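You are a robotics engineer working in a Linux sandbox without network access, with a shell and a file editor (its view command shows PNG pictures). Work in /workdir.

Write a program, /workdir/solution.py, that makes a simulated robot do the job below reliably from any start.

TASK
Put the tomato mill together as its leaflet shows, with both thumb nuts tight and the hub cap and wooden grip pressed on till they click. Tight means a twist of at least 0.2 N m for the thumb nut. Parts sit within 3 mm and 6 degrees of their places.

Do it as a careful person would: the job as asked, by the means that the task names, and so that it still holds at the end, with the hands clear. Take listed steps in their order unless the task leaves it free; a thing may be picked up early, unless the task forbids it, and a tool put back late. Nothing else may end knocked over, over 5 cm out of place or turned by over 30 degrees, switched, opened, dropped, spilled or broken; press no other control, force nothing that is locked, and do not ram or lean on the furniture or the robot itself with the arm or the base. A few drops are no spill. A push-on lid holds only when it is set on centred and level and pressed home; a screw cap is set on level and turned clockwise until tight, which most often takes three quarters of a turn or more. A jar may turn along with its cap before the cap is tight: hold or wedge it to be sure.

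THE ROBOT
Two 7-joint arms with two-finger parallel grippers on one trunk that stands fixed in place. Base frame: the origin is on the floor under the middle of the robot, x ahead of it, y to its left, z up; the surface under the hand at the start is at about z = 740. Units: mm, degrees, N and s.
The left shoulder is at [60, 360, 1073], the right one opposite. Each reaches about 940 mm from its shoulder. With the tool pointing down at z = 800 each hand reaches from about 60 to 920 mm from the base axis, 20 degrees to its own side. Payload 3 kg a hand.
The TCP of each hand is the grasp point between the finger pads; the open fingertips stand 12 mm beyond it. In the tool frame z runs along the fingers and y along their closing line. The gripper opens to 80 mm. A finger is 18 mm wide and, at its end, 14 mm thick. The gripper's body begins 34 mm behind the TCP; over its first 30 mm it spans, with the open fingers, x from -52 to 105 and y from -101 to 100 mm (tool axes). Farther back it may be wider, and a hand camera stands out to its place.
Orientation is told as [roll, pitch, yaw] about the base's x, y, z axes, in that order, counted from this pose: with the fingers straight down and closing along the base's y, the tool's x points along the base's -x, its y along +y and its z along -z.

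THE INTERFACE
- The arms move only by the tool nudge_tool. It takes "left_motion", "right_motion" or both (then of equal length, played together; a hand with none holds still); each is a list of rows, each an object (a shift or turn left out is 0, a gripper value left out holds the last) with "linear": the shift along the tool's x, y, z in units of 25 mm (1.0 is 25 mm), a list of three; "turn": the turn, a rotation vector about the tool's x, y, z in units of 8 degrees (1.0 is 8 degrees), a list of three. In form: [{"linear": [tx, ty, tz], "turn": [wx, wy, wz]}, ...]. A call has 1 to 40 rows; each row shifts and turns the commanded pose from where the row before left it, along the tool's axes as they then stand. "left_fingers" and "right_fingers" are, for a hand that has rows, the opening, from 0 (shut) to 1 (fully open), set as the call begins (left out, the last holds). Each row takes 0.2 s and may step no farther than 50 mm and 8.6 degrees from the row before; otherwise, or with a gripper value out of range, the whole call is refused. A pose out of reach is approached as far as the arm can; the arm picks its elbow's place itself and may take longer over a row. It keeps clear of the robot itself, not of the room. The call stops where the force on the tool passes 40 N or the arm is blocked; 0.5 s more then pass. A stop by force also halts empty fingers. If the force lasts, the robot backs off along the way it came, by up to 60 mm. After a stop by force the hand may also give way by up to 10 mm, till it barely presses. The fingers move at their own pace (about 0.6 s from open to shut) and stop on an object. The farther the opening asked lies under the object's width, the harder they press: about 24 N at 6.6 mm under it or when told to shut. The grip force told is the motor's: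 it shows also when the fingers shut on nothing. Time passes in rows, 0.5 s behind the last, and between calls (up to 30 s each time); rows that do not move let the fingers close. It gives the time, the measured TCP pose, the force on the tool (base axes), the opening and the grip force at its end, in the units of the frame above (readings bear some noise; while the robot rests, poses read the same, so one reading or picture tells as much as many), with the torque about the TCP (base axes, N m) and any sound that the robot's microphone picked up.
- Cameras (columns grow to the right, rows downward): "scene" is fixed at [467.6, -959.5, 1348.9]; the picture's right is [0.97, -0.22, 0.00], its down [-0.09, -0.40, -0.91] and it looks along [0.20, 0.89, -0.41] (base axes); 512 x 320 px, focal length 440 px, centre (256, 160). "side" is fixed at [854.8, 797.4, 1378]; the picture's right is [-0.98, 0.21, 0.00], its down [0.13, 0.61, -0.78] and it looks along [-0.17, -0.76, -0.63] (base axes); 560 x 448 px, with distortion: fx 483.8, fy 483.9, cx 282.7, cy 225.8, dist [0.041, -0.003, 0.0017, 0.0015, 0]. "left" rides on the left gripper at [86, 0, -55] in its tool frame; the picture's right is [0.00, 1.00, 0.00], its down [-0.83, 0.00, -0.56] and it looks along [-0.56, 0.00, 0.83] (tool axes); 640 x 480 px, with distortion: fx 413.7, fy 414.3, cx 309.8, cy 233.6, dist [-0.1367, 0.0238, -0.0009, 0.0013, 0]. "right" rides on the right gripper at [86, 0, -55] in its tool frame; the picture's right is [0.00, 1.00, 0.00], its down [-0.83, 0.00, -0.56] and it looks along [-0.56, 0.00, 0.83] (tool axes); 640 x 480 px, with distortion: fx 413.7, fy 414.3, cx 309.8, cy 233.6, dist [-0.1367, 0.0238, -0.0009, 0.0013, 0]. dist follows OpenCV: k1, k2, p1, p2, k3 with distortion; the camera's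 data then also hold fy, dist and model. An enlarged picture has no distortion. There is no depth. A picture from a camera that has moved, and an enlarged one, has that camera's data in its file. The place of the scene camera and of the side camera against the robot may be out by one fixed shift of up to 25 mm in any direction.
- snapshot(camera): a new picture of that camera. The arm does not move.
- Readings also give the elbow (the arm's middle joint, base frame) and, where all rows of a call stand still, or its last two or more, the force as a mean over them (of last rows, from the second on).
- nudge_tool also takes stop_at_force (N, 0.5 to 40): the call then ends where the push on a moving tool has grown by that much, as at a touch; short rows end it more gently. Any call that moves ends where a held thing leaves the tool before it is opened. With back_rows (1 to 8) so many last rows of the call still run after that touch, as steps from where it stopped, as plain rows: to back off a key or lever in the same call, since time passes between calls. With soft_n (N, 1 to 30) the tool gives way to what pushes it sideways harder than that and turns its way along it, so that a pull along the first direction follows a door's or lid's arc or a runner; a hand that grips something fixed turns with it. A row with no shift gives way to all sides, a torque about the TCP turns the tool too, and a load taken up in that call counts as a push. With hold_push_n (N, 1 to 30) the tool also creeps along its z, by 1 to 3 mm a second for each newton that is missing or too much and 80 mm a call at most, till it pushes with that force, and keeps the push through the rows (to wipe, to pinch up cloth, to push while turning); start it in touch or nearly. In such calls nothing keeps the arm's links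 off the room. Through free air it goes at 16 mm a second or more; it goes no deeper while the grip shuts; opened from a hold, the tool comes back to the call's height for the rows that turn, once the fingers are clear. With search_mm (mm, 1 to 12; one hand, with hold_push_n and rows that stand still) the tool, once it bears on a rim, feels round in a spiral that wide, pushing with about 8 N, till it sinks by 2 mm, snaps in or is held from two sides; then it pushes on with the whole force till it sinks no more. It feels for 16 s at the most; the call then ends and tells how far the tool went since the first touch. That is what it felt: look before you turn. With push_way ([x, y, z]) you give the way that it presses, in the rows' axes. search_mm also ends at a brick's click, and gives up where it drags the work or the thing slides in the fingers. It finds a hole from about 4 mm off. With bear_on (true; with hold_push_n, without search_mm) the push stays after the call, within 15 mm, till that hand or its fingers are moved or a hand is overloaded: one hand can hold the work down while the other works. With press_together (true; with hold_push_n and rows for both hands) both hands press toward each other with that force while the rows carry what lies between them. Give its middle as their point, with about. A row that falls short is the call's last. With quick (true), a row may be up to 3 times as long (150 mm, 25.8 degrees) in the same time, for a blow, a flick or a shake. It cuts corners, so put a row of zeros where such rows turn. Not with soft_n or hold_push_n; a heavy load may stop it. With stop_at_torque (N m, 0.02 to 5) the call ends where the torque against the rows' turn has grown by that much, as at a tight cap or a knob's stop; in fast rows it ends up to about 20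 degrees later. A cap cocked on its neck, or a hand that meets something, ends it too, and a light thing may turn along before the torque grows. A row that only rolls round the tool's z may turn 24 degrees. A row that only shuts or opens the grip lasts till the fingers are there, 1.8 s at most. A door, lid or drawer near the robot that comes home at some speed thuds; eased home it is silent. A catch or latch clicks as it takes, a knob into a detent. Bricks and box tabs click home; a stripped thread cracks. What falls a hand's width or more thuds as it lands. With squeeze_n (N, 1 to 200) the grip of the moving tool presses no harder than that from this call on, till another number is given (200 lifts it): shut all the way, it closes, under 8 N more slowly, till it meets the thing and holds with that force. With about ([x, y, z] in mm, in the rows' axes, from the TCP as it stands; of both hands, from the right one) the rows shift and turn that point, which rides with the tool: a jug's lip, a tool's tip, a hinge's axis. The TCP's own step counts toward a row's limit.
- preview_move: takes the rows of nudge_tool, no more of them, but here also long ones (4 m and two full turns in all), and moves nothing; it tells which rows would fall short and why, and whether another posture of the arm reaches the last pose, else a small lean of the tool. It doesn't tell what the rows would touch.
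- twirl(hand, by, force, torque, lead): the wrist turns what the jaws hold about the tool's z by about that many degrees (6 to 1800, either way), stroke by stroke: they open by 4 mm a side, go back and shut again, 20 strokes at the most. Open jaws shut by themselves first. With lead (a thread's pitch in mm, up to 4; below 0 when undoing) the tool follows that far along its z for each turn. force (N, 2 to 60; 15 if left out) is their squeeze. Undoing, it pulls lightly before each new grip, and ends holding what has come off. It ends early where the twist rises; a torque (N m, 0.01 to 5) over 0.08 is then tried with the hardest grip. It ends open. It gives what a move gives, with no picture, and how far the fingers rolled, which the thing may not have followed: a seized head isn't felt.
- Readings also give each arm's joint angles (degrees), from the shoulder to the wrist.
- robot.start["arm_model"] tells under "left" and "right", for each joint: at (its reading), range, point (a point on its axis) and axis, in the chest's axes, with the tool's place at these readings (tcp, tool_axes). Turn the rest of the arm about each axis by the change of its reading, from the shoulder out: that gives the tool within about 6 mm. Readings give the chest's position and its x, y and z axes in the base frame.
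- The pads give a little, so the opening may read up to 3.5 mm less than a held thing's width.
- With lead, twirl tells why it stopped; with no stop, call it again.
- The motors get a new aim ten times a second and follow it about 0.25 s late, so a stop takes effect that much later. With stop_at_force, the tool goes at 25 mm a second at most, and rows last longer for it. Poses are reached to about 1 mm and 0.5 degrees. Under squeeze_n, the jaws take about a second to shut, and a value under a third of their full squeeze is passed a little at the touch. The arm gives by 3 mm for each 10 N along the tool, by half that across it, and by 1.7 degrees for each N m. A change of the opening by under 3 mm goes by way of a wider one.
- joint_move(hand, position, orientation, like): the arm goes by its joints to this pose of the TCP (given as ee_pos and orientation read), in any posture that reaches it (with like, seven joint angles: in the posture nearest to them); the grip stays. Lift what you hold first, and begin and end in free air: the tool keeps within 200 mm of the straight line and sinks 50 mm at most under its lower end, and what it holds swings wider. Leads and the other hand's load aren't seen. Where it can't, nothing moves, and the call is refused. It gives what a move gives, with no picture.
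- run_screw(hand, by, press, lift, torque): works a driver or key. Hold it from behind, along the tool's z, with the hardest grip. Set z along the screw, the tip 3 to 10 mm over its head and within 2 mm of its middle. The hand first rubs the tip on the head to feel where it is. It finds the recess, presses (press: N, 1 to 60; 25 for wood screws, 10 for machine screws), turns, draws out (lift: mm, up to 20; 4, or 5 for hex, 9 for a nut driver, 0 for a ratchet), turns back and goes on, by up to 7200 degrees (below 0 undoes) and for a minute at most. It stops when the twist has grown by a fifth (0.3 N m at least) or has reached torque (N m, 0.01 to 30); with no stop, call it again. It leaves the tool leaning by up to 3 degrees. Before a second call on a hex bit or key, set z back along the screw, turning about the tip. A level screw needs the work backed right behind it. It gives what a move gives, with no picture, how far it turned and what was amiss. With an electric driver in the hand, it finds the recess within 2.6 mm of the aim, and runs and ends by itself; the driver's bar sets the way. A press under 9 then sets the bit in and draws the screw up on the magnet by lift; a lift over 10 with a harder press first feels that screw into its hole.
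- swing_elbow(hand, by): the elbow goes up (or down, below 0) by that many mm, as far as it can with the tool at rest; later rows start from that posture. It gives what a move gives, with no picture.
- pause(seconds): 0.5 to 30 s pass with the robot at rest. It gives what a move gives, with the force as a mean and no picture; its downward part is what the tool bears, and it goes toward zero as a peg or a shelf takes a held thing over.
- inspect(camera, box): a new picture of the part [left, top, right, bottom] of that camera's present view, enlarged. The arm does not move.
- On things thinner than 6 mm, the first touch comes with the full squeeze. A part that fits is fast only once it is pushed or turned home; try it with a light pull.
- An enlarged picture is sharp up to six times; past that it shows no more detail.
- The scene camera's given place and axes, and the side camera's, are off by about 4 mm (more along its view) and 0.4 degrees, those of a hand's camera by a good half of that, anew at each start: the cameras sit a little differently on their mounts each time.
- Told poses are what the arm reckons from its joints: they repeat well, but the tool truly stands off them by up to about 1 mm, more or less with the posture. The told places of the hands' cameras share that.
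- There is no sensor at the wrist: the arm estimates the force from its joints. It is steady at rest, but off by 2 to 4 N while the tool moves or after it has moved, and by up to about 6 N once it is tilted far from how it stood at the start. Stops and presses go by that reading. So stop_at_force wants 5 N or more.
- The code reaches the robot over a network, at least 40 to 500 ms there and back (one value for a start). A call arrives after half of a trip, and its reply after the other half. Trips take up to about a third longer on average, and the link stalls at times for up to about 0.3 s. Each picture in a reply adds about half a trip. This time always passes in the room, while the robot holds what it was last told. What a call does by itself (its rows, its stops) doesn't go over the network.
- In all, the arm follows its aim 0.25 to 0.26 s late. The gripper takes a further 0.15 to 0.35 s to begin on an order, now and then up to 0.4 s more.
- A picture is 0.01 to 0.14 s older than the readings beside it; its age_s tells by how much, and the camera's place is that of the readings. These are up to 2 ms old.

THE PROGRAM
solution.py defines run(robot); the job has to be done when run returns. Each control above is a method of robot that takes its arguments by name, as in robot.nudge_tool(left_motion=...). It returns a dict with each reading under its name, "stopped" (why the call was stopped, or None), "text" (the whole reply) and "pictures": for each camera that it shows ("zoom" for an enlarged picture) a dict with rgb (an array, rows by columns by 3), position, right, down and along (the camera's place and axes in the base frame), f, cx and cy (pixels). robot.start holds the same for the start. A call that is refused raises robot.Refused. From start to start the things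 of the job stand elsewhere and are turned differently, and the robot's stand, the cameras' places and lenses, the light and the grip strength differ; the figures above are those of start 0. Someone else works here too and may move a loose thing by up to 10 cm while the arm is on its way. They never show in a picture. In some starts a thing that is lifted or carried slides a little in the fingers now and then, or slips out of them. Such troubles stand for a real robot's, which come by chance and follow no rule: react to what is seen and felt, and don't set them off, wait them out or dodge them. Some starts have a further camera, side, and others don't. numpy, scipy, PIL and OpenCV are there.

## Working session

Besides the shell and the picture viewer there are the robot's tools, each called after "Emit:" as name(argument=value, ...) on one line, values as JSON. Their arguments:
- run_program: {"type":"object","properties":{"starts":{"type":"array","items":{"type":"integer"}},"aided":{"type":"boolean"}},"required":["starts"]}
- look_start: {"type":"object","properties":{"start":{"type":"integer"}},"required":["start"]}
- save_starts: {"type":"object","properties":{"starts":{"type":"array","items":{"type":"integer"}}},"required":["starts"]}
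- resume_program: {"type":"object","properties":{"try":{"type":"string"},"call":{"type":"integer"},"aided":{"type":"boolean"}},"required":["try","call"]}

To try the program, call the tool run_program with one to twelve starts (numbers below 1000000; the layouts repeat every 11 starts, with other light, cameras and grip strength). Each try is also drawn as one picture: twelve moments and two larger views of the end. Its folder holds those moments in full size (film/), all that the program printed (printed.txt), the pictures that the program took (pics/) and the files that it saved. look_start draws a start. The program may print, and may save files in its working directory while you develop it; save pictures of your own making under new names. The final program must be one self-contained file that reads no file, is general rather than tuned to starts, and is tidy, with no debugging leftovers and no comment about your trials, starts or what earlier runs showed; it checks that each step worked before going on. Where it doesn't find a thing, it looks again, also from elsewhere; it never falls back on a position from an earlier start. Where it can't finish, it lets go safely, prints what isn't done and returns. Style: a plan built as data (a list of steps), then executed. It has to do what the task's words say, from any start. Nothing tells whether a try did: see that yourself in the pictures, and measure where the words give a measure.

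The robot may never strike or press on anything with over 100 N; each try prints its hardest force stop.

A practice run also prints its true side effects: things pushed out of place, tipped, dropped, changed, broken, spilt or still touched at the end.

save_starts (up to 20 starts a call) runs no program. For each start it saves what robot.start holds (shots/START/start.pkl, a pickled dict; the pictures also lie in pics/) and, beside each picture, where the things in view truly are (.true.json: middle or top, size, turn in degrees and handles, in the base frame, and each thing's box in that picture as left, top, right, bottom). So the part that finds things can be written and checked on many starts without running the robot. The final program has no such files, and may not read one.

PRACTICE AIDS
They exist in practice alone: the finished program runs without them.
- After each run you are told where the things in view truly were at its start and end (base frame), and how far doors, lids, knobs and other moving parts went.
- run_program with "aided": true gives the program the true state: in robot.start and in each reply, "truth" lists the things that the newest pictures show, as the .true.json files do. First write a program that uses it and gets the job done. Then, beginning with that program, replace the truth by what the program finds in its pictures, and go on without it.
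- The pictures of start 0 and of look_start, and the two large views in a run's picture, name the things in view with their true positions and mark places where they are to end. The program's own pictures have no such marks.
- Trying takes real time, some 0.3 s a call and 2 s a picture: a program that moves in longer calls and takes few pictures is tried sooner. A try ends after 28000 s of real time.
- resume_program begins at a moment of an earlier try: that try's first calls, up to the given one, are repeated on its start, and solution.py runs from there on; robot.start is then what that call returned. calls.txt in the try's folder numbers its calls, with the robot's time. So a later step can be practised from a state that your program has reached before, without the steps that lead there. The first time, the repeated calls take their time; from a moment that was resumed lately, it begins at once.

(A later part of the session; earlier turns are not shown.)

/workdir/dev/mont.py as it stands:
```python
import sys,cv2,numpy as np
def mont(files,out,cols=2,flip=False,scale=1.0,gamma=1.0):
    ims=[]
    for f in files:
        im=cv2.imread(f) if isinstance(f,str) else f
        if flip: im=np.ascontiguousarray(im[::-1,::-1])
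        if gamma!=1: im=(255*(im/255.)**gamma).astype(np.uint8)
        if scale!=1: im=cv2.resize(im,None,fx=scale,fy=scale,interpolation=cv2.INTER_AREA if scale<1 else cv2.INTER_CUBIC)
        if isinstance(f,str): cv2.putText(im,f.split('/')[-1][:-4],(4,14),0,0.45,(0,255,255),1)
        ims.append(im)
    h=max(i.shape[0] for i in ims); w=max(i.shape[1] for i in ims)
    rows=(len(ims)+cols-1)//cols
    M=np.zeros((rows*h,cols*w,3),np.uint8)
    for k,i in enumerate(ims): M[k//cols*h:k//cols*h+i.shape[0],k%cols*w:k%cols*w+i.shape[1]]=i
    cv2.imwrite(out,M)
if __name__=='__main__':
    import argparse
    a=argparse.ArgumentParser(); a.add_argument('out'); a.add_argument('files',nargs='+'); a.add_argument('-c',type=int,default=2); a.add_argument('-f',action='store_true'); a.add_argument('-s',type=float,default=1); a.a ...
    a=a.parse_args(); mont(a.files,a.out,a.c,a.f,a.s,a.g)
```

Emit:
run_program(starts=[0,1,2,3,4,5,6,7,8,9,10,13], aided=true)

```text
start 0: the program ran to its end; ended at 13 s after 22 calls; force stops 0; side effects: none; picture: runs/008_start0/film.png
truly, at the start (base frame, mm): mill stand middle [819.0, 119.0, 828.0], turned -89.0 degrees; catch cup middle [705.0, 332.0, 766.0], turned -82.0 degrees; mill bowl middle [860.0, 332.0, 765.0], turned -90.0 degrees; sieve disc middle [878.0, -37.0, 750.0], turned -85.0 degrees; paddle spindle middle [768.0, -77.0, 791.0], turned -83.0 degrees; steel spring middle [789.0, -148.0, 760.0], turned -71.0 degrees; bridge bar middle [700.0, 154.0, 746.0], turned -98.0 degrees; spacer sleeve middle [580.0, 129.0, 751.0], turned -86.0 degrees; spacer sleeve middle [604.0, 188.0, 751.0], turned -55.0 degrees; crank arm middle [672.0, -78.0, 754.0], turned -56.0 degrees; thumb nut middle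 [628.0, 68.0, 747.0], turned -33.0 degrees; thumb nut middle [709.0, 14.0, 747.0], turned -19.0 degrees; hub cap middle [719.0, -163.0, 747.0], turned -124.0 degrees; wooden grip middle [876.0, -149.0, 758.0], turned -91.0 degrees; drying rod middle [810.0, -222.0, 758.0], turned -90.0 degrees; drying rod middle [810.0, -249.0, 758.0], turned -90.0 degrees
truly, at the end (base frame, mm): mill stand middle [819.0, 119.0, 828.0], turned -89.0 degrees; catch cup middle [705.0, 332.0, 766.0], turned -82.0 degrees; mill bowl middle [860.0, 332.0, 765.0], turned -90.0 degrees; sieve disc middle [878.0, -37.0, 750.0], turned -85.0 degrees; paddle spindle middle [768.0, -77.0, 791.0], turned -83.0 degrees; steel spring middle [789.0, -148.0, 760.0], turned -71.0 degrees; bridge bar middle [700.0, 154.0, 746.0], turned -98.0 degrees; spacer sleeve middle [580.0, 129.0, 751.0], turned -86.0 degrees; spacer sleeve middle [604.0, 188.0, 751.0], turned -55.0 degrees; crank arm middle [672.0, -78.0, 754.0], turned -56.0 degrees; thumb nut middle [628.0, 68.0, 747.0], turned -33.0 degrees; thumb nut middle [709.0, 14.0, 747.0], turned -19.0 degrees; hub cap middle [719.0, -163.0, 747.0], turned -124.0 degrees; wooden grip middle [876.0, -149.0, 758.0], turned -91.0 degrees; drying rod middle [810.0, -249.0, 758.0], turned -90.0 degrees; drying rod middle [810.0, -276.0, 758.0], turned -90.0 degrees
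[639.7, 300.0, 1039.9] [-0.1, 8.2, 0.2] [639.5, -20.1, 1039.5] [-0.3, 8.0, -0.1] None
[640.3, 130.8, 1040.1] [0.1, 8.2, 0.3] [639.4, -190.1, 1039.9] [0.1, 7.9, 0.0] None
right -> [ 500 -250  830] | at [500.0, -250.2, 830.3] [-0.1, 39.9, 0.1] None F [-2.0, -2.8, -1.7] w 79.9 t 5.5
right -> [ 500 -250  830] | at [500.1, -250.2, 830.4] [-0.2, 39.9, 0.0] None F [-2.7, -1.9, -2.3] w 79.9 t 6.3
right -> [ 500 -250  830] | at [500.1, -250.2, 830.4] [-0.2, 39.9, 0.0] None F [-3.1, -2.2, -2.6] w 79.9 t 7.1
right -> [ 500 -250  830] | at [500.1, -250.2, 830.4] [-0.2, 39.9, 0.0] None F [-2.2, -1.7, -2.9] w 40.0 t 8.8
right -> [ 500 -250  830] | at [500.1, -250.2, 830.4] [-0.2, 39.9, 0.0] None F [-2.6, -1.8, -2.4] w 40.0 t 9.6
right -> [ 500 -250  830] | at [500.1, -250.2, 830.4] [-0.2, 39.9, 0.0] None F [-2.4, -1.6, -2.4] w 7.9 t 11.4
right -> [ 500 -250  830] | at [500.1, -250.2, 830.4] [-0.2, 39.9, 0.0] None F [-2.3, -1.5, -2.1] w 7.9 t 12.2

start 1: the program ran to its end; ended at 5 s after 6 calls; force stops 0; side effects: none; picture: runs/008_start1/film.png
truly, at the start (base frame, mm): mill stand middle [819.0, 120.0, 828.0], turned -83.0 degrees; catch cup middle [683.0, 332.0, 766.0], turned -67.0 degrees; mill bowl middle [839.0, 340.0, 765.0], turned -89.0 degrees; sieve disc middle [891.0, -71.0, 750.0], turned -90.0 degrees; paddle spindle middle [764.0, -62.0, 791.0], turned -78.0 degrees; steel spring middle [795.0, -175.0, 760.0], turned -118.0 degrees; bridge bar middle [709.0, 152.0, 746.0], turned -89.0 degrees; spacer sleeve middle [656.0, 250.0, 751.0], turned -107.0 degrees; spacer sleeve middle [666.0, 122.0, 751.0], turned -105.0 degrees; crank arm middle [674.0, -63.0, 754.0], turned -121.0 degrees; thumb nut middle [637.0, 75.0, 747.0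], turned -11.0 degrees; thumb nut middle [693.0, 15.0, 747.0], turned -19.0 degrees; hub cap middle [600.0, -73.0, 747.0], turned -52.0 degrees; wooden grip middle [881.0, -151.0, 758.0], turned -123.0 degrees; drying rod middle [810.0, -222.0, 758.0], turned -90.0 degrees; drying rod middle [810.0, -249.0, 758.0], turned -90.0 degrees
truly, at the end (base frame, mm): mill stand middle [819.0, 120.0, 828.0], turned -83.0 degrees; catch cup middle [683.0, 332.0, 766.0], turned -67.0 degrees; mill bowl middle [839.0, 340.0, 765.0], turned -89.0 degrees; sieve disc middle [891.0, -71.0, 750.0], turned -90.0 degrees; paddle spindle middle [764.0, -62.0, 791.0], turned -78.0 degrees; steel spring middle [795.0, -175.0, 760.0], turned -118.0 degrees; bridge bar middle [709.0, 152.0, 746.0], turned -89.0 degrees; spacer sleeve middle [656.0, 250.0, 751.0], turned -107.0 degrees; spacer sleeve middle [666.0, 122.0, 751.0], turned -105.0 degrees; crank arm middle [674.0, -63.0, 754.0], turned -121.0 degrees; thumb nut middle [637.0, 75.0, 747.0], turned -11.0 degrees; thumb nut middle [693.0, 15.0, 747.0], turned -19.0 degrees; hub cap middle [600.0, -73.0, 747.0], turned -52.0 degrees; wooden grip middle [881.0, -151.0, 758.0], turned -123.0 degrees; drying rod middle [810.0, -222.0, 758.0], turned -90.0 degrees; drying rod middle [810.0, -249.0, 758.0], turned -90.0 degrees
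[639.8, 299.9, 1039.4] [0.1, 8.1, 0.1] [639.7, -20.0, 1039.2] [-0.2, 8.0, -0.2] None
[639.6, 129.8, 1040.4] [0.1, 8.0, 0.1] [640.6, -188.5, 1040.1] [0.0, 8.0, -0.1] None

start 2: the program ran to its end; ended at 5 s after 6 calls; force stops 0; side effects: none; picture: runs/008_start2/film.png
truly, at the start (base frame, mm): mill stand middle [812.0, 108.0, 828.0], turned -92.0 degrees; catch cup middle [707.0, 293.0, 766.0], turned -86.0 degrees; mill bowl middle [848.0, 329.0, 765.0], turned -82.0 degrees; sieve disc middle [890.0, -61.0, 750.0], turned -65.0 degrees; paddle spindle middle [778.0, -58.0, 791.0], turned -77.0 degrees; steel spring middle [813.0, -141.0, 760.0], turned -94.0 degrees; bridge bar middle [684.0, 114.0, 746.0], turned -90.0 degrees; spacer sleeve middle [582.0, 158.0, 751.0], turned -112.0 degrees; spacer sleeve middle [638.0, 131.0, 751.0], turned -107.0 degrees; crank arm middle [695.0, -45.0, 754.0], turned -109.0 degrees; thumb nut middle [627.0, 81.0, 747.0], turned -5.0 degrees; thumb nut middle [599.0, 16.0, 747.0], turned -23.0 degrees; hub cap middle [686.0, -118.0, 747.0], turned -97.0 degrees; wooden grip middle [872.0, -173.0, 758.0], turned -89.0 degrees; drying rod middle [810.0, -249.0, 758.0], turned -90.0 degrees; drying rod middle [810.0, -222.0, 758.0], turned -90.0 degrees
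truly, at the end (base frame, mm): mill stand middle [812.0, 108.0, 828.0], turned -92.0 degrees; catch cup middle [707.0, 293.0, 766.0], turned -86.0 degrees; mill bowl middle [848.0, 329.0, 765.0], turned -82.0 degrees; sieve disc middle [890.0, -61.0, 750.0], turned -65.0 degrees; paddle spindle middle [778.0, -58.0, 791.0], turned -77.0 degrees; steel spring middle [813.0, -141.0, 760.0], turned -94.0 degrees; bridge bar middle [684.0, 114.0, 746.0], turned -90.0 degrees; spacer sleeve middle [582.0, 158.0, 751.0], turned -112.0 degrees; spacer sleeve middle [638.0, 131.0, 751.0], turned -107.0 degrees; crank arm middle [695.0, -45.0, 754.0], turned -109.0 degrees; thumb nut middle [627.0, 81.0, 747.0], turned -5.0 degrees; thumb nut middle [599.0, 16.0, 747.0], turned -23.0 degrees; hub cap middle [686.0, -118.0, 747.0], turned -97.0 degrees; wooden grip middle [872.0, -173.0, 758.0], turned -89.0 degrees; drying rod middle [810.0, -222.0, 758.0], turned -90.0 degrees; drying rod middle [810.0, -249.0, 758.0], turned -90.0 degrees
[639.7, 300.3, 1040.4] [-0.1, 8.1, 0.1] [639.5, -20.1, 1039.7] [-0.3, 8.0, 0.2] None
[640.3, 130.1, 1040.1] [0.1, 8.3, 0.2] [639.2, -189.7, 1040.1] [0.1, 7.8, 0.3] None

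start 3: the program ran to its end; ended at 5 s after 6 calls; force stops 0; side effects: none; picture: runs/008_start3/film.png
truly, at the start (base frame, mm): mill stand middle [802.0, 122.0, 828.0], turned -88.0 degrees; catch cup middle [660.0, 292.0, 766.0], turned -74.0 degrees; mill bowl middle [885.0, 350.0, 765.0], turned -92.0 degrees; sieve disc middle [876.0, -67.0, 750.0], turned -79.0 degrees; paddle spindle middle [763.0, -89.0, 791.0], turned -90.0 degrees; steel spring middle [744.0, -20.0, 760.0], turned -65.0 degrees; bridge bar middle [704.0, 102.0, 746.0], turned -91.0 degrees; spacer sleeve middle [662.0, 179.0, 751.0], turned -93.0 degrees; spacer sleeve middle [760.0, 253.0, 751.0], turned -70.0 degrees; crank arm middle [652.0, -83.0, 754.0], turned -86.0 degrees; thumb nut middle [648.0, 94.0, 747.0], turned -14.0 degrees; thumb nut middle [653.0, 33.0, 747.0], turned 5.0 degrees; hub cap middle [740.0, -164.0, 747.0], turned -63.0 degrees; wooden grip middle [894.0, -177.0, 758.0], turned -66.0 degrees; drying rod middle [810.0, -303.0, 758.0], turned -90.0 degrees; drying rod middle [810.0, -276.0, 758.0], turned -90.0 degrees
truly, at the end (base frame, mm): mill stand middle [802.0, 122.0, 828.0], turned -88.0 degrees; catch cup middle [660.0, 292.0, 766.0], turned -74.0 degrees; mill bowl middle [885.0, 350.0, 765.0], turned -92.0 degrees; sieve disc middle [876.0, -67.0, 750.0], turned -79.0 degrees; paddle spindle middle [763.0, -89.0, 791.0], turned -90.0 degrees; steel spring middle [744.0, -20.0, 760.0], turned -65.0 degrees; bridge bar middle [704.0, 102.0, 746.0], turned -91.0 degrees; spacer sleeve middle [662.0, 179.0, 751.0], turned -93.0 degrees; spacer sleeve middle [760.0, 253.0, 751.0], turned -70.0 degrees; crank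 arm middle [652.0, -83.0, 754.0], turned -86.0 degrees; thumb nut middle [648.0, 94.0, 747.0], turned -14.0 degrees; thumb nut middle [653.0, 33.0, 747.0], turned 5.0 degrees; hub cap middle [740.0, -164.0, 747.0], turned -63.0 degrees; wooden grip middle [894.0, -177.0, 758.0], turned -66.0 degrees; drying rod middle [810.0, -222.0, 758.0], turned -90.0 degrees; drying rod middle [810.0, -249.0, 758.0], turned -90.0 degrees
[640.0, 299.9, 1040.2] [0.1, 7.6, -0.1] [639.9, -19.4, 1039.6] [-0.2, 7.9, -0.3] None
[640.1, 131.7, 1039.4] [0.1, 7.7, -0.1] [640.2, -188.4, 1040.4] [0.0, 7.8, -0.2] None

start 4: the program ran to its end; ended at 6 s after 6 calls; force stops 0; side effects: none; picture: runs/008_start4/film.png
truly, at the start (base frame, mm): mill stand middle [814.0, 118.0, 828.0], turned -99.0 degrees; catch cup middle [671.0, 270.0, 766.0], turned -94.0 degrees; mill bowl middle [871.0, 346.0, 765.0], turned -85.0 degrees; sieve disc middle [867.0, -64.0, 750.0], turned -86.0 degrees; paddle spindle middle [763.0, -85.0, 791.0], turned -97.0 degrees; steel spring middle [811.0, -169.0, 760.0], turned -75.0 degrees; bridge bar middle [694.0, 91.0, 746.0], turned -94.0 degrees; spacer sleeve middle [571.0, 131.0, 751.0], turned -90.0 degrees; spacer sleeve middle [629.0, 166.0, 751.0], turned -69.0 degrees; crank arm middle [662.0, -79.0, 754.0], turned -88.0 degrees; thumb nut middle [606.0, 67.0, 747.0], turned 23.0 degrees; thumb nut middle [632.0, -13.0, 747.0], turned -6.0 degrees; hub cap middle [657.0, -160.0, 747.0], turned -59.0 degrees; wooden grip middle [880.0, -153.0, 758.0], turned -72.0 degrees; drying rod middle [810.0, -222.0, 758.0], turned -90.0 degrees; drying rod middle [810.0, -249.0, 758.0], turned -90.0 degrees
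truly, at the end (base frame, mm): mill stand middle [814.0, 118.0, 828.0], turned -99.0 degrees; catch cup middle [671.0, 270.0, 766.0], turned -94.0 degrees; mill bowl middle [871.0, 346.0, 765.0], turned -85.0 degrees; sieve disc middle [867.0, -64.0, 750.0], turned -86.0 degrees; paddle spindle middle [763.0, -85.0, 791.0], turned -97.0 degrees; steel spring middle [811.0, -169.0, 760.0], turned -75.0 degrees; bridge bar middle [694.0, 91.0, 746.0], turned -94.0 degrees; spacer sleeve middle [571.0, 131.0, 751.0], turned -90.0 degrees; spacer sleeve middle [629.0, 166.0, 751.0], turned -69.0 degrees; crank arm middle [662.0, -79.0, 754.0], turned -88.0 degrees; thumb nut middle [606.0, 67.0, 747.0], turned 23.0 degrees; thumb nut middle [632.0, -13.0, 747.0], turned -6.0 degrees; hub cap middle [657.0, -160.0, 747.0], turned -59.0 degrees; wooden grip middle [880.0, -153.0, 758.0], turned -72.0 degrees; drying rod middle [810.0, -222.0, 758.0], turned -90.0 degrees; drying rod middle [810.0, -249.0, 758.0], turned -90.0 degrees
[639.6, 299.3, 1040.2] [-0.1, 7.8, -0.2] [639.9, -20.0, 1039.5] [-0.2, 8.0, -0.3] None
[639.9, 131.2, 1040.5] [-0.1, 7.8, -0.2] [639.9, -190.1, 1040.3] [-0.1, 8.0, -0.2] None

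start 5: the program ran to its end; ended at 6 s after 6 calls; force stops 0; side effects: none; picture: runs/008_start5/film.png
truly, at the start (base frame, mm): mill stand middle [801.0, 99.0, 828.0], turned -93.0 degrees; catch cup middle [693.0, 340.0, 766.0], turned -108.0 degrees; mill bowl middle [877.0, 344.0, 765.0], turned -95.0 degrees; sieve disc middle [893.0, -89.0, 750.0], turned -79.0 degrees; paddle spindle middle [776.0, -67.0, 791.0], turned -90.0 degrees; steel spring middle [689.0, -164.0, 760.0], turned -99.0 degrees; bridge bar middle [698.0, 87.0, 746.0], turned -87.0 degrees; spacer sleeve middle [686.0, 207.0, 751.0], turned -97.0 degrees; spacer sleeve middle [625.0, 214.0, 751.0], turned -114.0 degrees; crank arm middle [597.0, -31.0, 754.0], turned -94.0 degrees; thumb nut middle [628.0, 71.0, 747.0], turned -8.0 degrees; thumb nut middle [593.0, 132.0, 747.0], turned -34.0 degrees; hub cap middle [608.0, -132.0, 747.0], turned -90.0 degrees; wooden grip middle [786.0, -136.0, 758.0], turned -117.0 degrees; drying rod middle [810.0, -249.0, 758.0], turned -90.0 degrees; drying rod middle [810.0, -222.0, 758.0], turned -90.0 degrees
truly, at the end (base frame, mm): mill stand middle [801.0, 99.0, 828.0], turned -93.0 degrees; catch cup middle [693.0, 340.0, 766.0], turned -108.0 degrees; mill bowl middle [877.0, 344.0, 765.0], turned -95.0 degrees; sieve disc middle [893.0, -89.0, 750.0], turned -79.0 degrees; paddle spindle middle [776.0, -67.0, 791.0], turned -90.0 degrees; steel spring middle [689.0, -164.0, 760.0], turned -99.0 degrees; bridge bar middle [698.0, 87.0, 746.0], turned -87.0 degrees; spacer sleeve middle [686.0, 207.0, 751.0], turned -97.0 degrees; spacer sleeve middle [625.0, 214.0, 751.0], turned -114.0 degrees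; crank arm middle [597.0, -31.0, 754.0], turned -94.0 degrees; thumb nut middle [628.0, 71.0, 747.0], turned -8.0 degrees; thumb nut middle [593.0, 132.0, 747.0], turned -34.0 degrees; hub cap middle [608.0, -132.0, 747.0], turned -90.0 degrees; wooden grip middle [786.0, -136.0, 758.0], turned -117.0 degrees; drying rod middle [810.0, -222.0, 758.0], turned -90.0 degrees; drying rod middle [810.0, -249.0, 758.0], turned -90.0 degrees
[639.7, 299.7, 1040.3] [-0.2, 7.8, -0.1] [639.6, -19.3, 1040.1] [-0.2, 7.9, 0.0] None
[639.9, 130.7, 1039.7] [0.2, 8.0, 0.2] [639.4, -190.2, 1040.0] [0.2, 7.8, 0.1] None

start 6: the program ran to its end; ended at 6 s after 6 calls; force stops 0; side effects: none; picture: runs/008_start6/film.png
truly, at the start (base frame, mm): mill stand middle [824.0, 111.0, 828.0], turned -100.0 degrees; catch cup middle [668.0, 322.0, 766.0], turned -65.0 degrees; mill bowl middle [843.0, 345.0, 765.0], turned -86.0 degrees; sieve disc middle [872.0, -63.0, 750.0], turned -96.0 degrees; paddle spindle middle [767.0, -56.0, 791.0], turned -79.0 degrees; steel spring middle [801.0, -148.0, 760.0], turned -88.0 degrees; bridge bar middle [701.0, 97.0, 746.0], turned -88.0 degrees; spacer sleeve middle [631.0, 227.0, 751.0], turned -74.0 degrees; spacer sleeve middle [619.0, 172.0, 751.0], turned -74.0 degrees; crank arm middle [658.0, -82.0, 754.0], turned -75.0 degrees; thumb nut middle [595.0, 99.0, 747.0], turned 5.0 degrees; thumb nut middle [603.0, 26.0, 747.0], turned 7.0 degrees; hub cap middle [707.0, -181.0, 747.0], turned -100.0 degrees; wooden grip middle [869.0, -162.0, 758.0], turned -107.0 degrees; drying rod middle [810.0, -222.0, 758.0], turned -90.0 degrees; drying rod middle [810.0, -249.0, 758.0], turned -90.0 degrees
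truly, at the end (base frame, mm): mill stand middle [824.0, 111.0, 828.0], turned -100.0 degrees; catch cup middle [668.0, 322.0, 766.0], turned -65.0 degrees; mill bowl middle [843.0, 345.0, 765.0], turned -86.0 degrees; sieve disc middle [872.0, -63.0, 750.0], turned -96.0 degrees; paddle spindle middle [767.0, -56.0, 791.0], turned -79.0 degrees; steel spring middle [801.0, -148.0, 760.0], turned -88.0 degrees; bridge bar middle [701.0, 97.0, 746.0], turned -88.0 degrees; spacer sleeve middle [631.0, 227.0, 751.0], turned -74.0 degrees; spacer sleeve middle [619.0, 172.0, 751.0], turned -74.0 degrees; crank arm middle [658.0, -82.0, 754.0], turned -75.0 degrees; thumb nut middle [595.0, 99.0, 747.0], turned 5.0 degrees; thumb nut middle [603.0, 26.0, 747.0], turned 7.0 degrees; hub cap middle [707.0, -181.0, 747.0], turned -100.0 degrees; wooden grip middle [869.0, -162.0, 758.0], turned -107.0 degrees; drying rod middle [810.0, -222.0, 758.0], turned -90.0 degrees; drying rod middle [810.0, -249.0, 758.0], turned -90.0 degrees
[639.5, 299.5, 1040.1] [0.0, 8.0, -0.1] [640.5, -20.8, 1040.2] [-0.2, 8.0, -0.2] None
[640.3, 129.4, 1040.1] [0.2, 8.0, -0.1] [640.0, -190.7, 1040.2] [0.2, 7.9, -0.1] None

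start 7: the program ran to its end; ended at 7 s after 6 calls; force stops 0; side effects: none; picture: runs/008_start7/film.png
truly, at the start (base frame, mm): mill stand middle [826.0, 114.0, 828.0], turned -84.0 degrees; catch cup middle [662.0, 305.0, 766.0], turned -108.0 degrees; mill bowl middle [846.0, 342.0, 765.0], turned -97.0 degrees; sieve disc middle [884.0, -65.0, 750.0], turned -84.0 degrees; paddle spindle middle [764.0, -82.0, 791.0], turned -106.0 degrees; steel spring middle [783.0, -172.0, 760.0], turned -76.0 degrees; bridge bar middle [693.0, 101.0, 746.0], turned -84.0 degrees; spacer sleeve middle [621.0, 206.0, 751.0], turned -126.0 degrees; spacer sleeve middle [617.0, 140.0, 751.0], turned -59.0 degrees; crank arm middle [685.0, -42.0, 754.0], turned -95.0 degrees; thumb nut middle [622.0, 63.0, 747.0], turned 7.0 degrees; thumb nut middle [616.0, 7.0, 747.0], turned -4.0 degrees; hub cap middle [634.0, -83.0, 747.0], turned -55.0 degrees; wooden grip middle [851.0, -160.0, 758.0], turned -73.0 degrees; drying rod middle [810.0, -303.0, 758.0], turned -90.0 degrees; drying rod middle [810.0, -330.0, 758.0], turned -90.0 degrees
truly, at the end (base frame, mm): mill stand middle [826.0, 114.0, 828.0], turned -84.0 degrees; catch cup middle [662.0, 305.0, 766.0], turned -108.0 degrees; mill bowl middle [846.0, 342.0, 765.0], turned -97.0 degrees; sieve disc middle [884.0, -65.0, 750.0], turned -84.0 degrees; paddle spindle middle [764.0, -82.0, 791.0], turned -106.0 degrees; steel spring middle [783.0, -172.0, 760.0], turned -76.0 degrees; bridge bar middle [693.0, 101.0, 746.0], turned -84.0 degrees; spacer sleeve middle [621.0, 206.0, 751.0], turned -126.0 degrees; spacer sleeve middle [617.0, 140.0, 751.0], turned -59.0 degrees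; crank arm middle [685.0, -42.0, 754.0], turned -95.0 degrees; thumb nut middle [622.0, 63.0, 747.0], turned 7.0 degrees; thumb nut middle [616.0, 7.0, 747.0], turned -4.0 degrees; hub cap middle [634.0, -83.0, 747.0], turned -55.0 degrees; wooden grip middle [851.0, -160.0, 758.0], turned -73.0 degrees; drying rod middle [810.0, -222.0, 758.0], turned -90.0 degrees; drying rod middle [810.0, -249.0, 758.0], turned -90.0 degrees
[639.6, 299.7, 1039.5] [0.1, 7.8, -0.2] [639.9, -19.7, 1041.0] [-0.1, 7.9, 0.0] None
[640.4, 131.3, 1040.0] [0.1, 7.8, -0.2] [640.3, -188.3, 1040.0] [-0.1, 8.0, 0.0] None

start 8: the program ran to its end; ended at 6 s after 6 calls; force stops 0; side effects: none; picture: runs/008_start8/film.png
truly, at the start (base frame, mm): mill stand middle [820.0, 111.0, 828.0], turned -96.0 degrees; catch cup middle [710.0, 285.0, 766.0], turned -96.0 degrees; mill bowl middle [847.0, 330.0, 765.0], turned -97.0 degrees; sieve disc middle [886.0, -63.0, 750.0], turned -89.0 degrees; paddle spindle middle [785.0, -74.0, 791.0], turned -96.0 degrees; steel spring middle [690.0, -152.0, 760.0], turned -124.0 degrees; bridge bar middle [694.0, 130.0, 746.0], turned -93.0 degrees; spacer sleeve middle [627.0, 251.0, 751.0], turned -65.0 degrees; spacer sleeve middle [621.0, 212.0, 751.0], turned -98.0 degrees; crank arm middle [616.0, -50.0, 754.0], turned -106.0 degrees; thumb nut middle [600.0, 77.0, 747.0], turned 14.0 degrees; thumb nut middle [677.0, -33.0, 747.0], turned 29.0 degrees; hub cap middle [753.0, -171.0, 747.0], turned -68.0 degrees; wooden grip middle [859.0, -165.0, 758.0], turned -66.0 degrees; drying rod middle [810.0, -249.0, 758.0], turned -90.0 degrees; drying rod middle [810.0, -276.0, 758.0], turned -90.0 degrees
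truly, at the end (base frame, mm): mill stand middle [820.0, 111.0, 828.0], turned -96.0 degrees; catch cup middle [710.0, 285.0, 766.0], turned -96.0 degrees; mill bowl middle [847.0, 330.0, 765.0], turned -97.0 degrees; sieve disc middle [886.0, -63.0, 750.0], turned -89.0 degrees; paddle spindle middle [785.0, -74.0, 791.0], turned -96.0 degrees; steel spring middle [690.0, -152.0, 760.0], turned -124.0 degrees; bridge bar middle [694.0, 130.0, 746.0], turned -93.0 degrees; spacer sleeve middle [627.0, 251.0, 751.0], turned -65.0 degrees; spacer sleeve middle [621.0, 212.0, 751.0], turned -98.0 degrees; crank arm middle [616.0, -50.0, 754.0], turned -106.0 degrees; thumb nut middle [600.0, 77.0, 747.0], turned 14.0 degrees; thumb nut middle [677.0, -33.0, 747.0], turned 29.0 degrees; hub cap middle [753.0, -171.0, 747.0], turned -68.0 degrees; wooden grip middle [859.0, -165.0, 758.0], turned -66.0 degrees; drying rod middle [810.0, -222.0, 758.0], turned -90.0 degrees; drying rod middle [810.0, -249.0, 758.0], turned -90.0 degrees
[639.9, 300.1, 1039.4] [-0.1, 8.0, -0.1] [639.9, -20.2, 1040.4] [0.2, 8.0, -0.2] None
[640.5, 131.3, 1040.2] [-0.1, 7.9, -0.1] [640.0, -188.6, 1039.5] [0.0, 8.0, -0.1] None

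start 9: the program ran to its end; ended at 7 s after 6 calls; force stops 0; side effects: none; picture: runs/008_start9/film.png
truly, at the start (base frame, mm): mill stand middle [805.0, 110.0, 828.0], turned -95.0 degrees; catch cup middle [726.0, 316.0, 766.0], turned -100.0 degrees; mill bowl middle [887.0, 345.0, 765.0], turned -90.0 degrees; sieve disc middle [877.0, -62.0, 750.0], turned -88.0 degrees; paddle spindle middle [755.0, -62.0, 791.0], turned -85.0 degrees; steel spring middle [790.0, -170.0, 760.0], turned -78.0 degrees; bridge bar middle [696.0, 86.0, 746.0], turned -83.0 degrees; spacer sleeve middle [603.0, 178.0, 751.0], turned -104.0 degrees; spacer sleeve middle [661.0, 218.0, 751.0], turned -80.0 degrees; crank arm middle [665.0, -84.0, 754.0], turned -97.0 degrees; thumb nut middle [637.0, 71.0, 747.0], turned -8.0 degrees; thumb nut middle [583.0, 64.0, 747.0], turned -9.0 degrees; hub cap middle [718.0, -175.0, 747.0], turned -99.0 degrees; wooden grip middle [884.0, -166.0, 758.0], turned -118.0 degrees; drying rod middle [810.0, -222.0, 758.0], turned -90.0 degrees; drying rod middle [810.0, -249.0, 758.0], turned -90.0 degrees
truly, at the end (base frame, mm): mill stand middle [805.0, 110.0, 828.0], turned -95.0 degrees; catch cup middle [726.0, 316.0, 766.0], turned -100.0 degrees; mill bowl middle [887.0, 345.0, 765.0], turned -90.0 degrees; sieve disc middle [877.0, -62.0, 750.0], turned -88.0 degrees; paddle spindle middle [755.0, -62.0, 791.0], turned -85.0 degrees; steel spring middle [790.0, -170.0, 760.0], turned -78.0 degrees; bridge bar middle [696.0, 86.0, 746.0], turned -83.0 degrees; spacer sleeve middle [603.0, 178.0, 751.0], turned -104.0 degrees; spacer sleeve middle [661.0, 218.0, 751.0], turned -80.0 degrees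; crank arm middle [665.0, -84.0, 754.0], turned -97.0 degrees; thumb nut middle [637.0, 71.0, 747.0], turned -8.0 degrees; thumb nut middle [583.0, 64.0, 747.0], turned -9.0 degrees; hub cap middle [718.0, -175.0, 747.0], turned -99.0 degrees; wooden grip middle [884.0, -166.0, 758.0], turned -118.0 degrees; drying rod middle [810.0, -222.0, 758.0], turned -90.0 degrees; drying rod middle [810.0, -249.0, 758.0], turned -90.0 degrees
[640.5, 299.8, 1040.4] [-0.1, 8.2, 0.0] [639.9, -20.2, 1040.6] [-0.1, 7.9, 0.0] None
[640.3, 130.4, 1040.7] [-0.1, 8.1, 0.0] [639.5, -188.5, 1039.6] [0.1, 7.8, 0.0] None

start 10: the program ran to its end; ended at 5 s after 6 calls; force stops 0; side effects: none; picture: runs/008_start10/film.png
truly, at the start (base frame, mm): mill stand middle [819.0, 110.0, 828.0], turned -83.0 degrees; catch cup middle [682.0, 345.0, 766.0], turned -72.0 degrees; mill bowl middle [854.0, 343.0, 765.0], turned -98.0 degrees; sieve disc middle [875.0, -70.0, 750.0], turned -98.0 degrees; paddle spindle middle [771.0, -82.0, 791.0], turned -81.0 degrees; steel spring middle [901.0, -179.0, 760.0], turned -82.0 degrees; bridge bar middle [717.0, 94.0, 746.0], turned -90.0 degrees; spacer sleeve middle [704.0, 224.0, 751.0], turned -114.0 degrees; spacer sleeve middle [641.0, 94.0, 751.0], turned -122.0 degrees; crank arm middle [661.0, -100.0, 754.0], turned -57.0 degrees; thumb nut middle [591.0, 104.0, 747.0], turned -3.0 degrees; thumb nut middle [600.0, 40.0, 747.0], turned -12.0 degrees; hub cap middle [617.0, -33.0, 747.0], turned -109.0 degrees; wooden grip middle [821.0, -158.0, 758.0], turned -91.0 degrees; drying rod middle [810.0, -249.0, 758.0], turned -90.0 degrees; drying rod middle [810.0, -222.0, 758.0], turned -90.0 degrees
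truly, at the end (base frame, mm): mill stand middle [819.0, 110.0, 828.0], turned -83.0 degrees; catch cup middle [682.0, 345.0, 766.0], turned -72.0 degrees; mill bowl middle [854.0, 343.0, 765.0], turned -98.0 degrees; sieve disc middle [875.0, -70.0, 750.0], turned -98.0 degrees; paddle spindle middle [771.0, -82.0, 791.0], turned -81.0 degrees; steel spring middle [901.0, -179.0, 760.0], turned -82.0 degrees; bridge bar middle [717.0, 94.0, 746.0], turned -90.0 degrees; spacer sleeve middle [704.0, 224.0, 751.0], turned -114.0 degrees; spacer sleeve middle [641.0, 94.0, 751.0], turned -122.0 degrees; crank arm middle [661.0, -100.0, 754.0], turned -57.0 degrees; thumb nut middle [591.0, 104.0, 747.0], turned -3.0 degrees; thumb nut middle [600.0, 40.0, 747.0], turned -12.0 degrees; hub cap middle [617.0, -33.0, 747.0], turned -109.0 degrees; wooden grip middle [821.0, -158.0, 758.0], turned -91.0 degrees; drying rod middle [810.0, -222.0, 758.0], turned -90.0 degrees; drying rod middle [810.0, -249.0, 758.0], turned -90.0 degrees
[639.2, 300.1, 1039.9] [0.0, 7.8, 0.2] [639.7, -19.5, 1039.9] [-0.1, 7.9, 0.0] None
[641.0, 130.5, 1040.8] [0.0, 7.9, 0.2] [640.3, -190.1, 1040.2] [0.0, 7.8, 0.0] None

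start 13: the program ran to its end; ended at 6 s after 6 calls; force stops 0; side effects: none; picture: runs/008_start13/film.png
truly, at the start (base frame, mm): mill stand middle [812.0, 108.0, 828.0], turned -92.0 degrees; catch cup middle [707.0, 293.0, 766.0], turned -86.0 degrees; mill bowl middle [848.0, 329.0, 765.0], turned -82.0 degrees; sieve disc middle [890.0, -61.0, 750.0], turned -65.0 degrees; paddle spindle middle [778.0, -58.0, 791.0], turned -77.0 degrees; steel spring middle [813.0, -141.0, 760.0], turned -94.0 degrees; bridge bar middle [684.0, 114.0, 746.0], turned -90.0 degrees; spacer sleeve middle [582.0, 158.0, 751.0], turned -112.0 degrees; spacer sleeve middle [638.0, 131.0, 751.0], turned -107.0 degrees; crank arm middle [695.0, -45.0, 754.0], turned -109.0 degrees; thumb nut middle [627.0, 81.0, 747.0], turned -5.0 degrees; thumb nut middle [599.0, 16.0, 747.0], turned -23.0 degrees; hub cap middle [686.0, -118.0, 747.0], turned -97.0 degrees; wooden grip middle [872.0, -173.0, 758.0], turned -89.0 degrees; drying rod middle [810.0, -276.0, 758.0], turned -90.0 degrees; drying rod middle [810.0, -303.0, 758.0], turned -90.0 degrees
truly, at the end (base frame, mm): mill stand middle [812.0, 108.0, 828.0], turned -92.0 degrees; catch cup middle [707.0, 293.0, 766.0], turned -86.0 degrees; mill bowl middle [848.0, 329.0, 765.0], turned -82.0 degrees; sieve disc middle [890.0, -61.0, 750.0], turned -65.0 degrees; paddle spindle middle [778.0, -58.0, 791.0], turned -77.0 degrees; steel spring middle [813.0, -141.0, 760.0], turned -94.0 degrees; bridge bar middle [684.0, 114.0, 746.0], turned -90.0 degrees; spacer sleeve middle [582.0, 158.0, 751.0], turned -112.0 degrees; spacer sleeve middle [638.0, 131.0, 751.0], turned -107.0 degrees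; crank arm middle [695.0, -45.0, 754.0], turned -109.0 degrees; thumb nut middle [627.0, 81.0, 747.0], turned -5.0 degrees; thumb nut middle [599.0, 16.0, 747.0], turned -23.0 degrees; hub cap middle [686.0, -118.0, 747.0], turned -97.0 degrees; wooden grip middle [872.0, -173.0, 758.0], turned -89.0 degrees; drying rod middle [810.0, -222.0, 758.0], turned -90.0 degrees; drying rod middle [810.0, -249.0, 758.0], turned -90.0 degrees
[639.4, 300.1, 1039.7] [0.0, 7.9, -0.2] [640.0, -20.1, 1039.9] [0.0, 7.8, -0.1] None
[639.8, 128.6, 1039.9] [0.1, 8.0, -0.3] [639.7, -192.5, 1040.3] [0.0, 7.7, -0.2] None
```

```bash
cd /workdir; ls runs; ls runs/008*/pics
```

```text
002_start0
003_start0
004_start0
005_start0
006_start0
007_start0
008_start0
008_start1
008_start10
008_start13
008_start2
008_start3
008_start4
008_start5
008_start6
008_start7
008_start8
008_start9
runs/008_start0/pics:
000_left.json
000_left.png
000_right.json
000_right.png
000_scene.json
000_scene.png
000_side.json
000_side.png
002_left.json
002_left.png
003_right.json
003_right.png
005_left.json
005_left.png
006_right.json
006_right.png
011_right.json
011_right.png
012_zoom.json
012_zoom.png
013_zoom.json
013_zoom.png
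016_right.json
016_right.png
017_zoom.json
017_zoom.png
018_zoom.json
018_zoom.png
022_right.json
022_right.png
023_zoom.json
023_zoom.png
024_zoom.json
024_zoom.png

runs/008_start1/pics:
000_left.json
000_left.png
000_right.json
000_right.png
000_scene.json
000_scene.png
000_side.json
000_side.png
002_left.json
002_left.png
003_right.json
003_right.png
005_left.json
005_left.png
006_right.json
006_right.png

runs/008_start10/pics:
000_left.json
000_left.png
000_right.json
000_right.png
000_scene.json
000_scene.png
000_side.json
000_side.png
002_left.json
002_left.png
003_right.json
003_right.png
005_left.json
005_left.png
006_right.json
006_right.png

runs/008_start13/pics:
000_left.json
000_left.png
000_right.json
000_right.png
000_scene.json
000_scene.png
000_side.json
000_side.png
002_left.json
002_left.png
003_right.json
003_right.png
006_left.json
006_left.png
007_right.json
007_right.png

runs/008_start2/pics:
000_left.json
000_left.png
000_right.json
000_right.png
000_scene.json
000_scene.png
000_side.json
000_side.png
002_left.json
002_left.png
003_right.json
003_right.png
005_left.json
005_left.png
006_right.json
006_right.png

runs/008_start3/pics:
000_left.json
000_left.png
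000_right.json
000_right.png
000_scene.json
000_scene.png
000_side.json
000_side.png
002_left.json
002_left.png
003_right.json
003_right.png
005_left.json
005_left.png
006_right.json
006_right.png

runs/008_start4/pics:
000_left.json
000_left.png
000_right.json
000_right.png
000_scene.json
000_scene.png
000_side.json
000_side.png
002_left.json
002_left.png
003_right.json
003_right.png
006_left.json
006_left.png
007_right.json
007_right.png

runs/008_start5/pics:
000_left.json
000_left.png
000_right.json
000_right.png
000_scene.json
000_scene.png
000_side.json
000_side.png
002_left.json
002_left.png
003_right.json
003_right.png
005_left.json
005_left.png
006_right.json
006_right.png

runs/008_start6/pics:
000_left.json
000_left.png
000_right.json
000_right.png
000_scene.json
000_scene.png
000_side.json
000_side.png
002_left.json
002_left.png
003_right.json
003_right.png
005_left.json
005_left.png
007_right.json
007_right.png

runs/008_start7/pics:
000_left.json
000_left.png
000_right.json
000_right.png
000_scene.json
000_scene.png
000_side.json
000_side.png
002_left.json
002_left.png
003_right.json
003_right.png
006_left.json
006_left.png
007_right.json
007_right.png

runs/008_start8/pics:
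000_left.json
000_left.png
000_right.json
000_right.png
000_scene.json
000_scene.png
000_side.json
000_side.png
002_left.json
002_left.png
003_right.json
003_right.png
006_left.json
006_left.png
007_right.json
007_right.png

runs/008_start9/pics:
000_left.json
000_left.png
000_right.json
000_right.png
000_scene.json
000_scene.png
000_side.json
000_side.png
002_left.json
002_left.png
003_right.json
003_right.png
006_left.json
006_left.png
007_right.json
007_right.png
```

```bash
cd /workdir && p=runs/008_start0/pics; python3 dev/mont.py v/a.png $p/012_zoom.png $p/013_zoom.png $p/017_zoom.png $p/018_zoom.png $p/023_zoom.png $p/024_zoom.png -c 2 -g 0.6; python3 dev/mont.py v/b.png $p/002_left.png $p/005_left.png $p/003_right.png $p/006_right.png -c 2 -f -g 0.8
```

```text
(no output)
```

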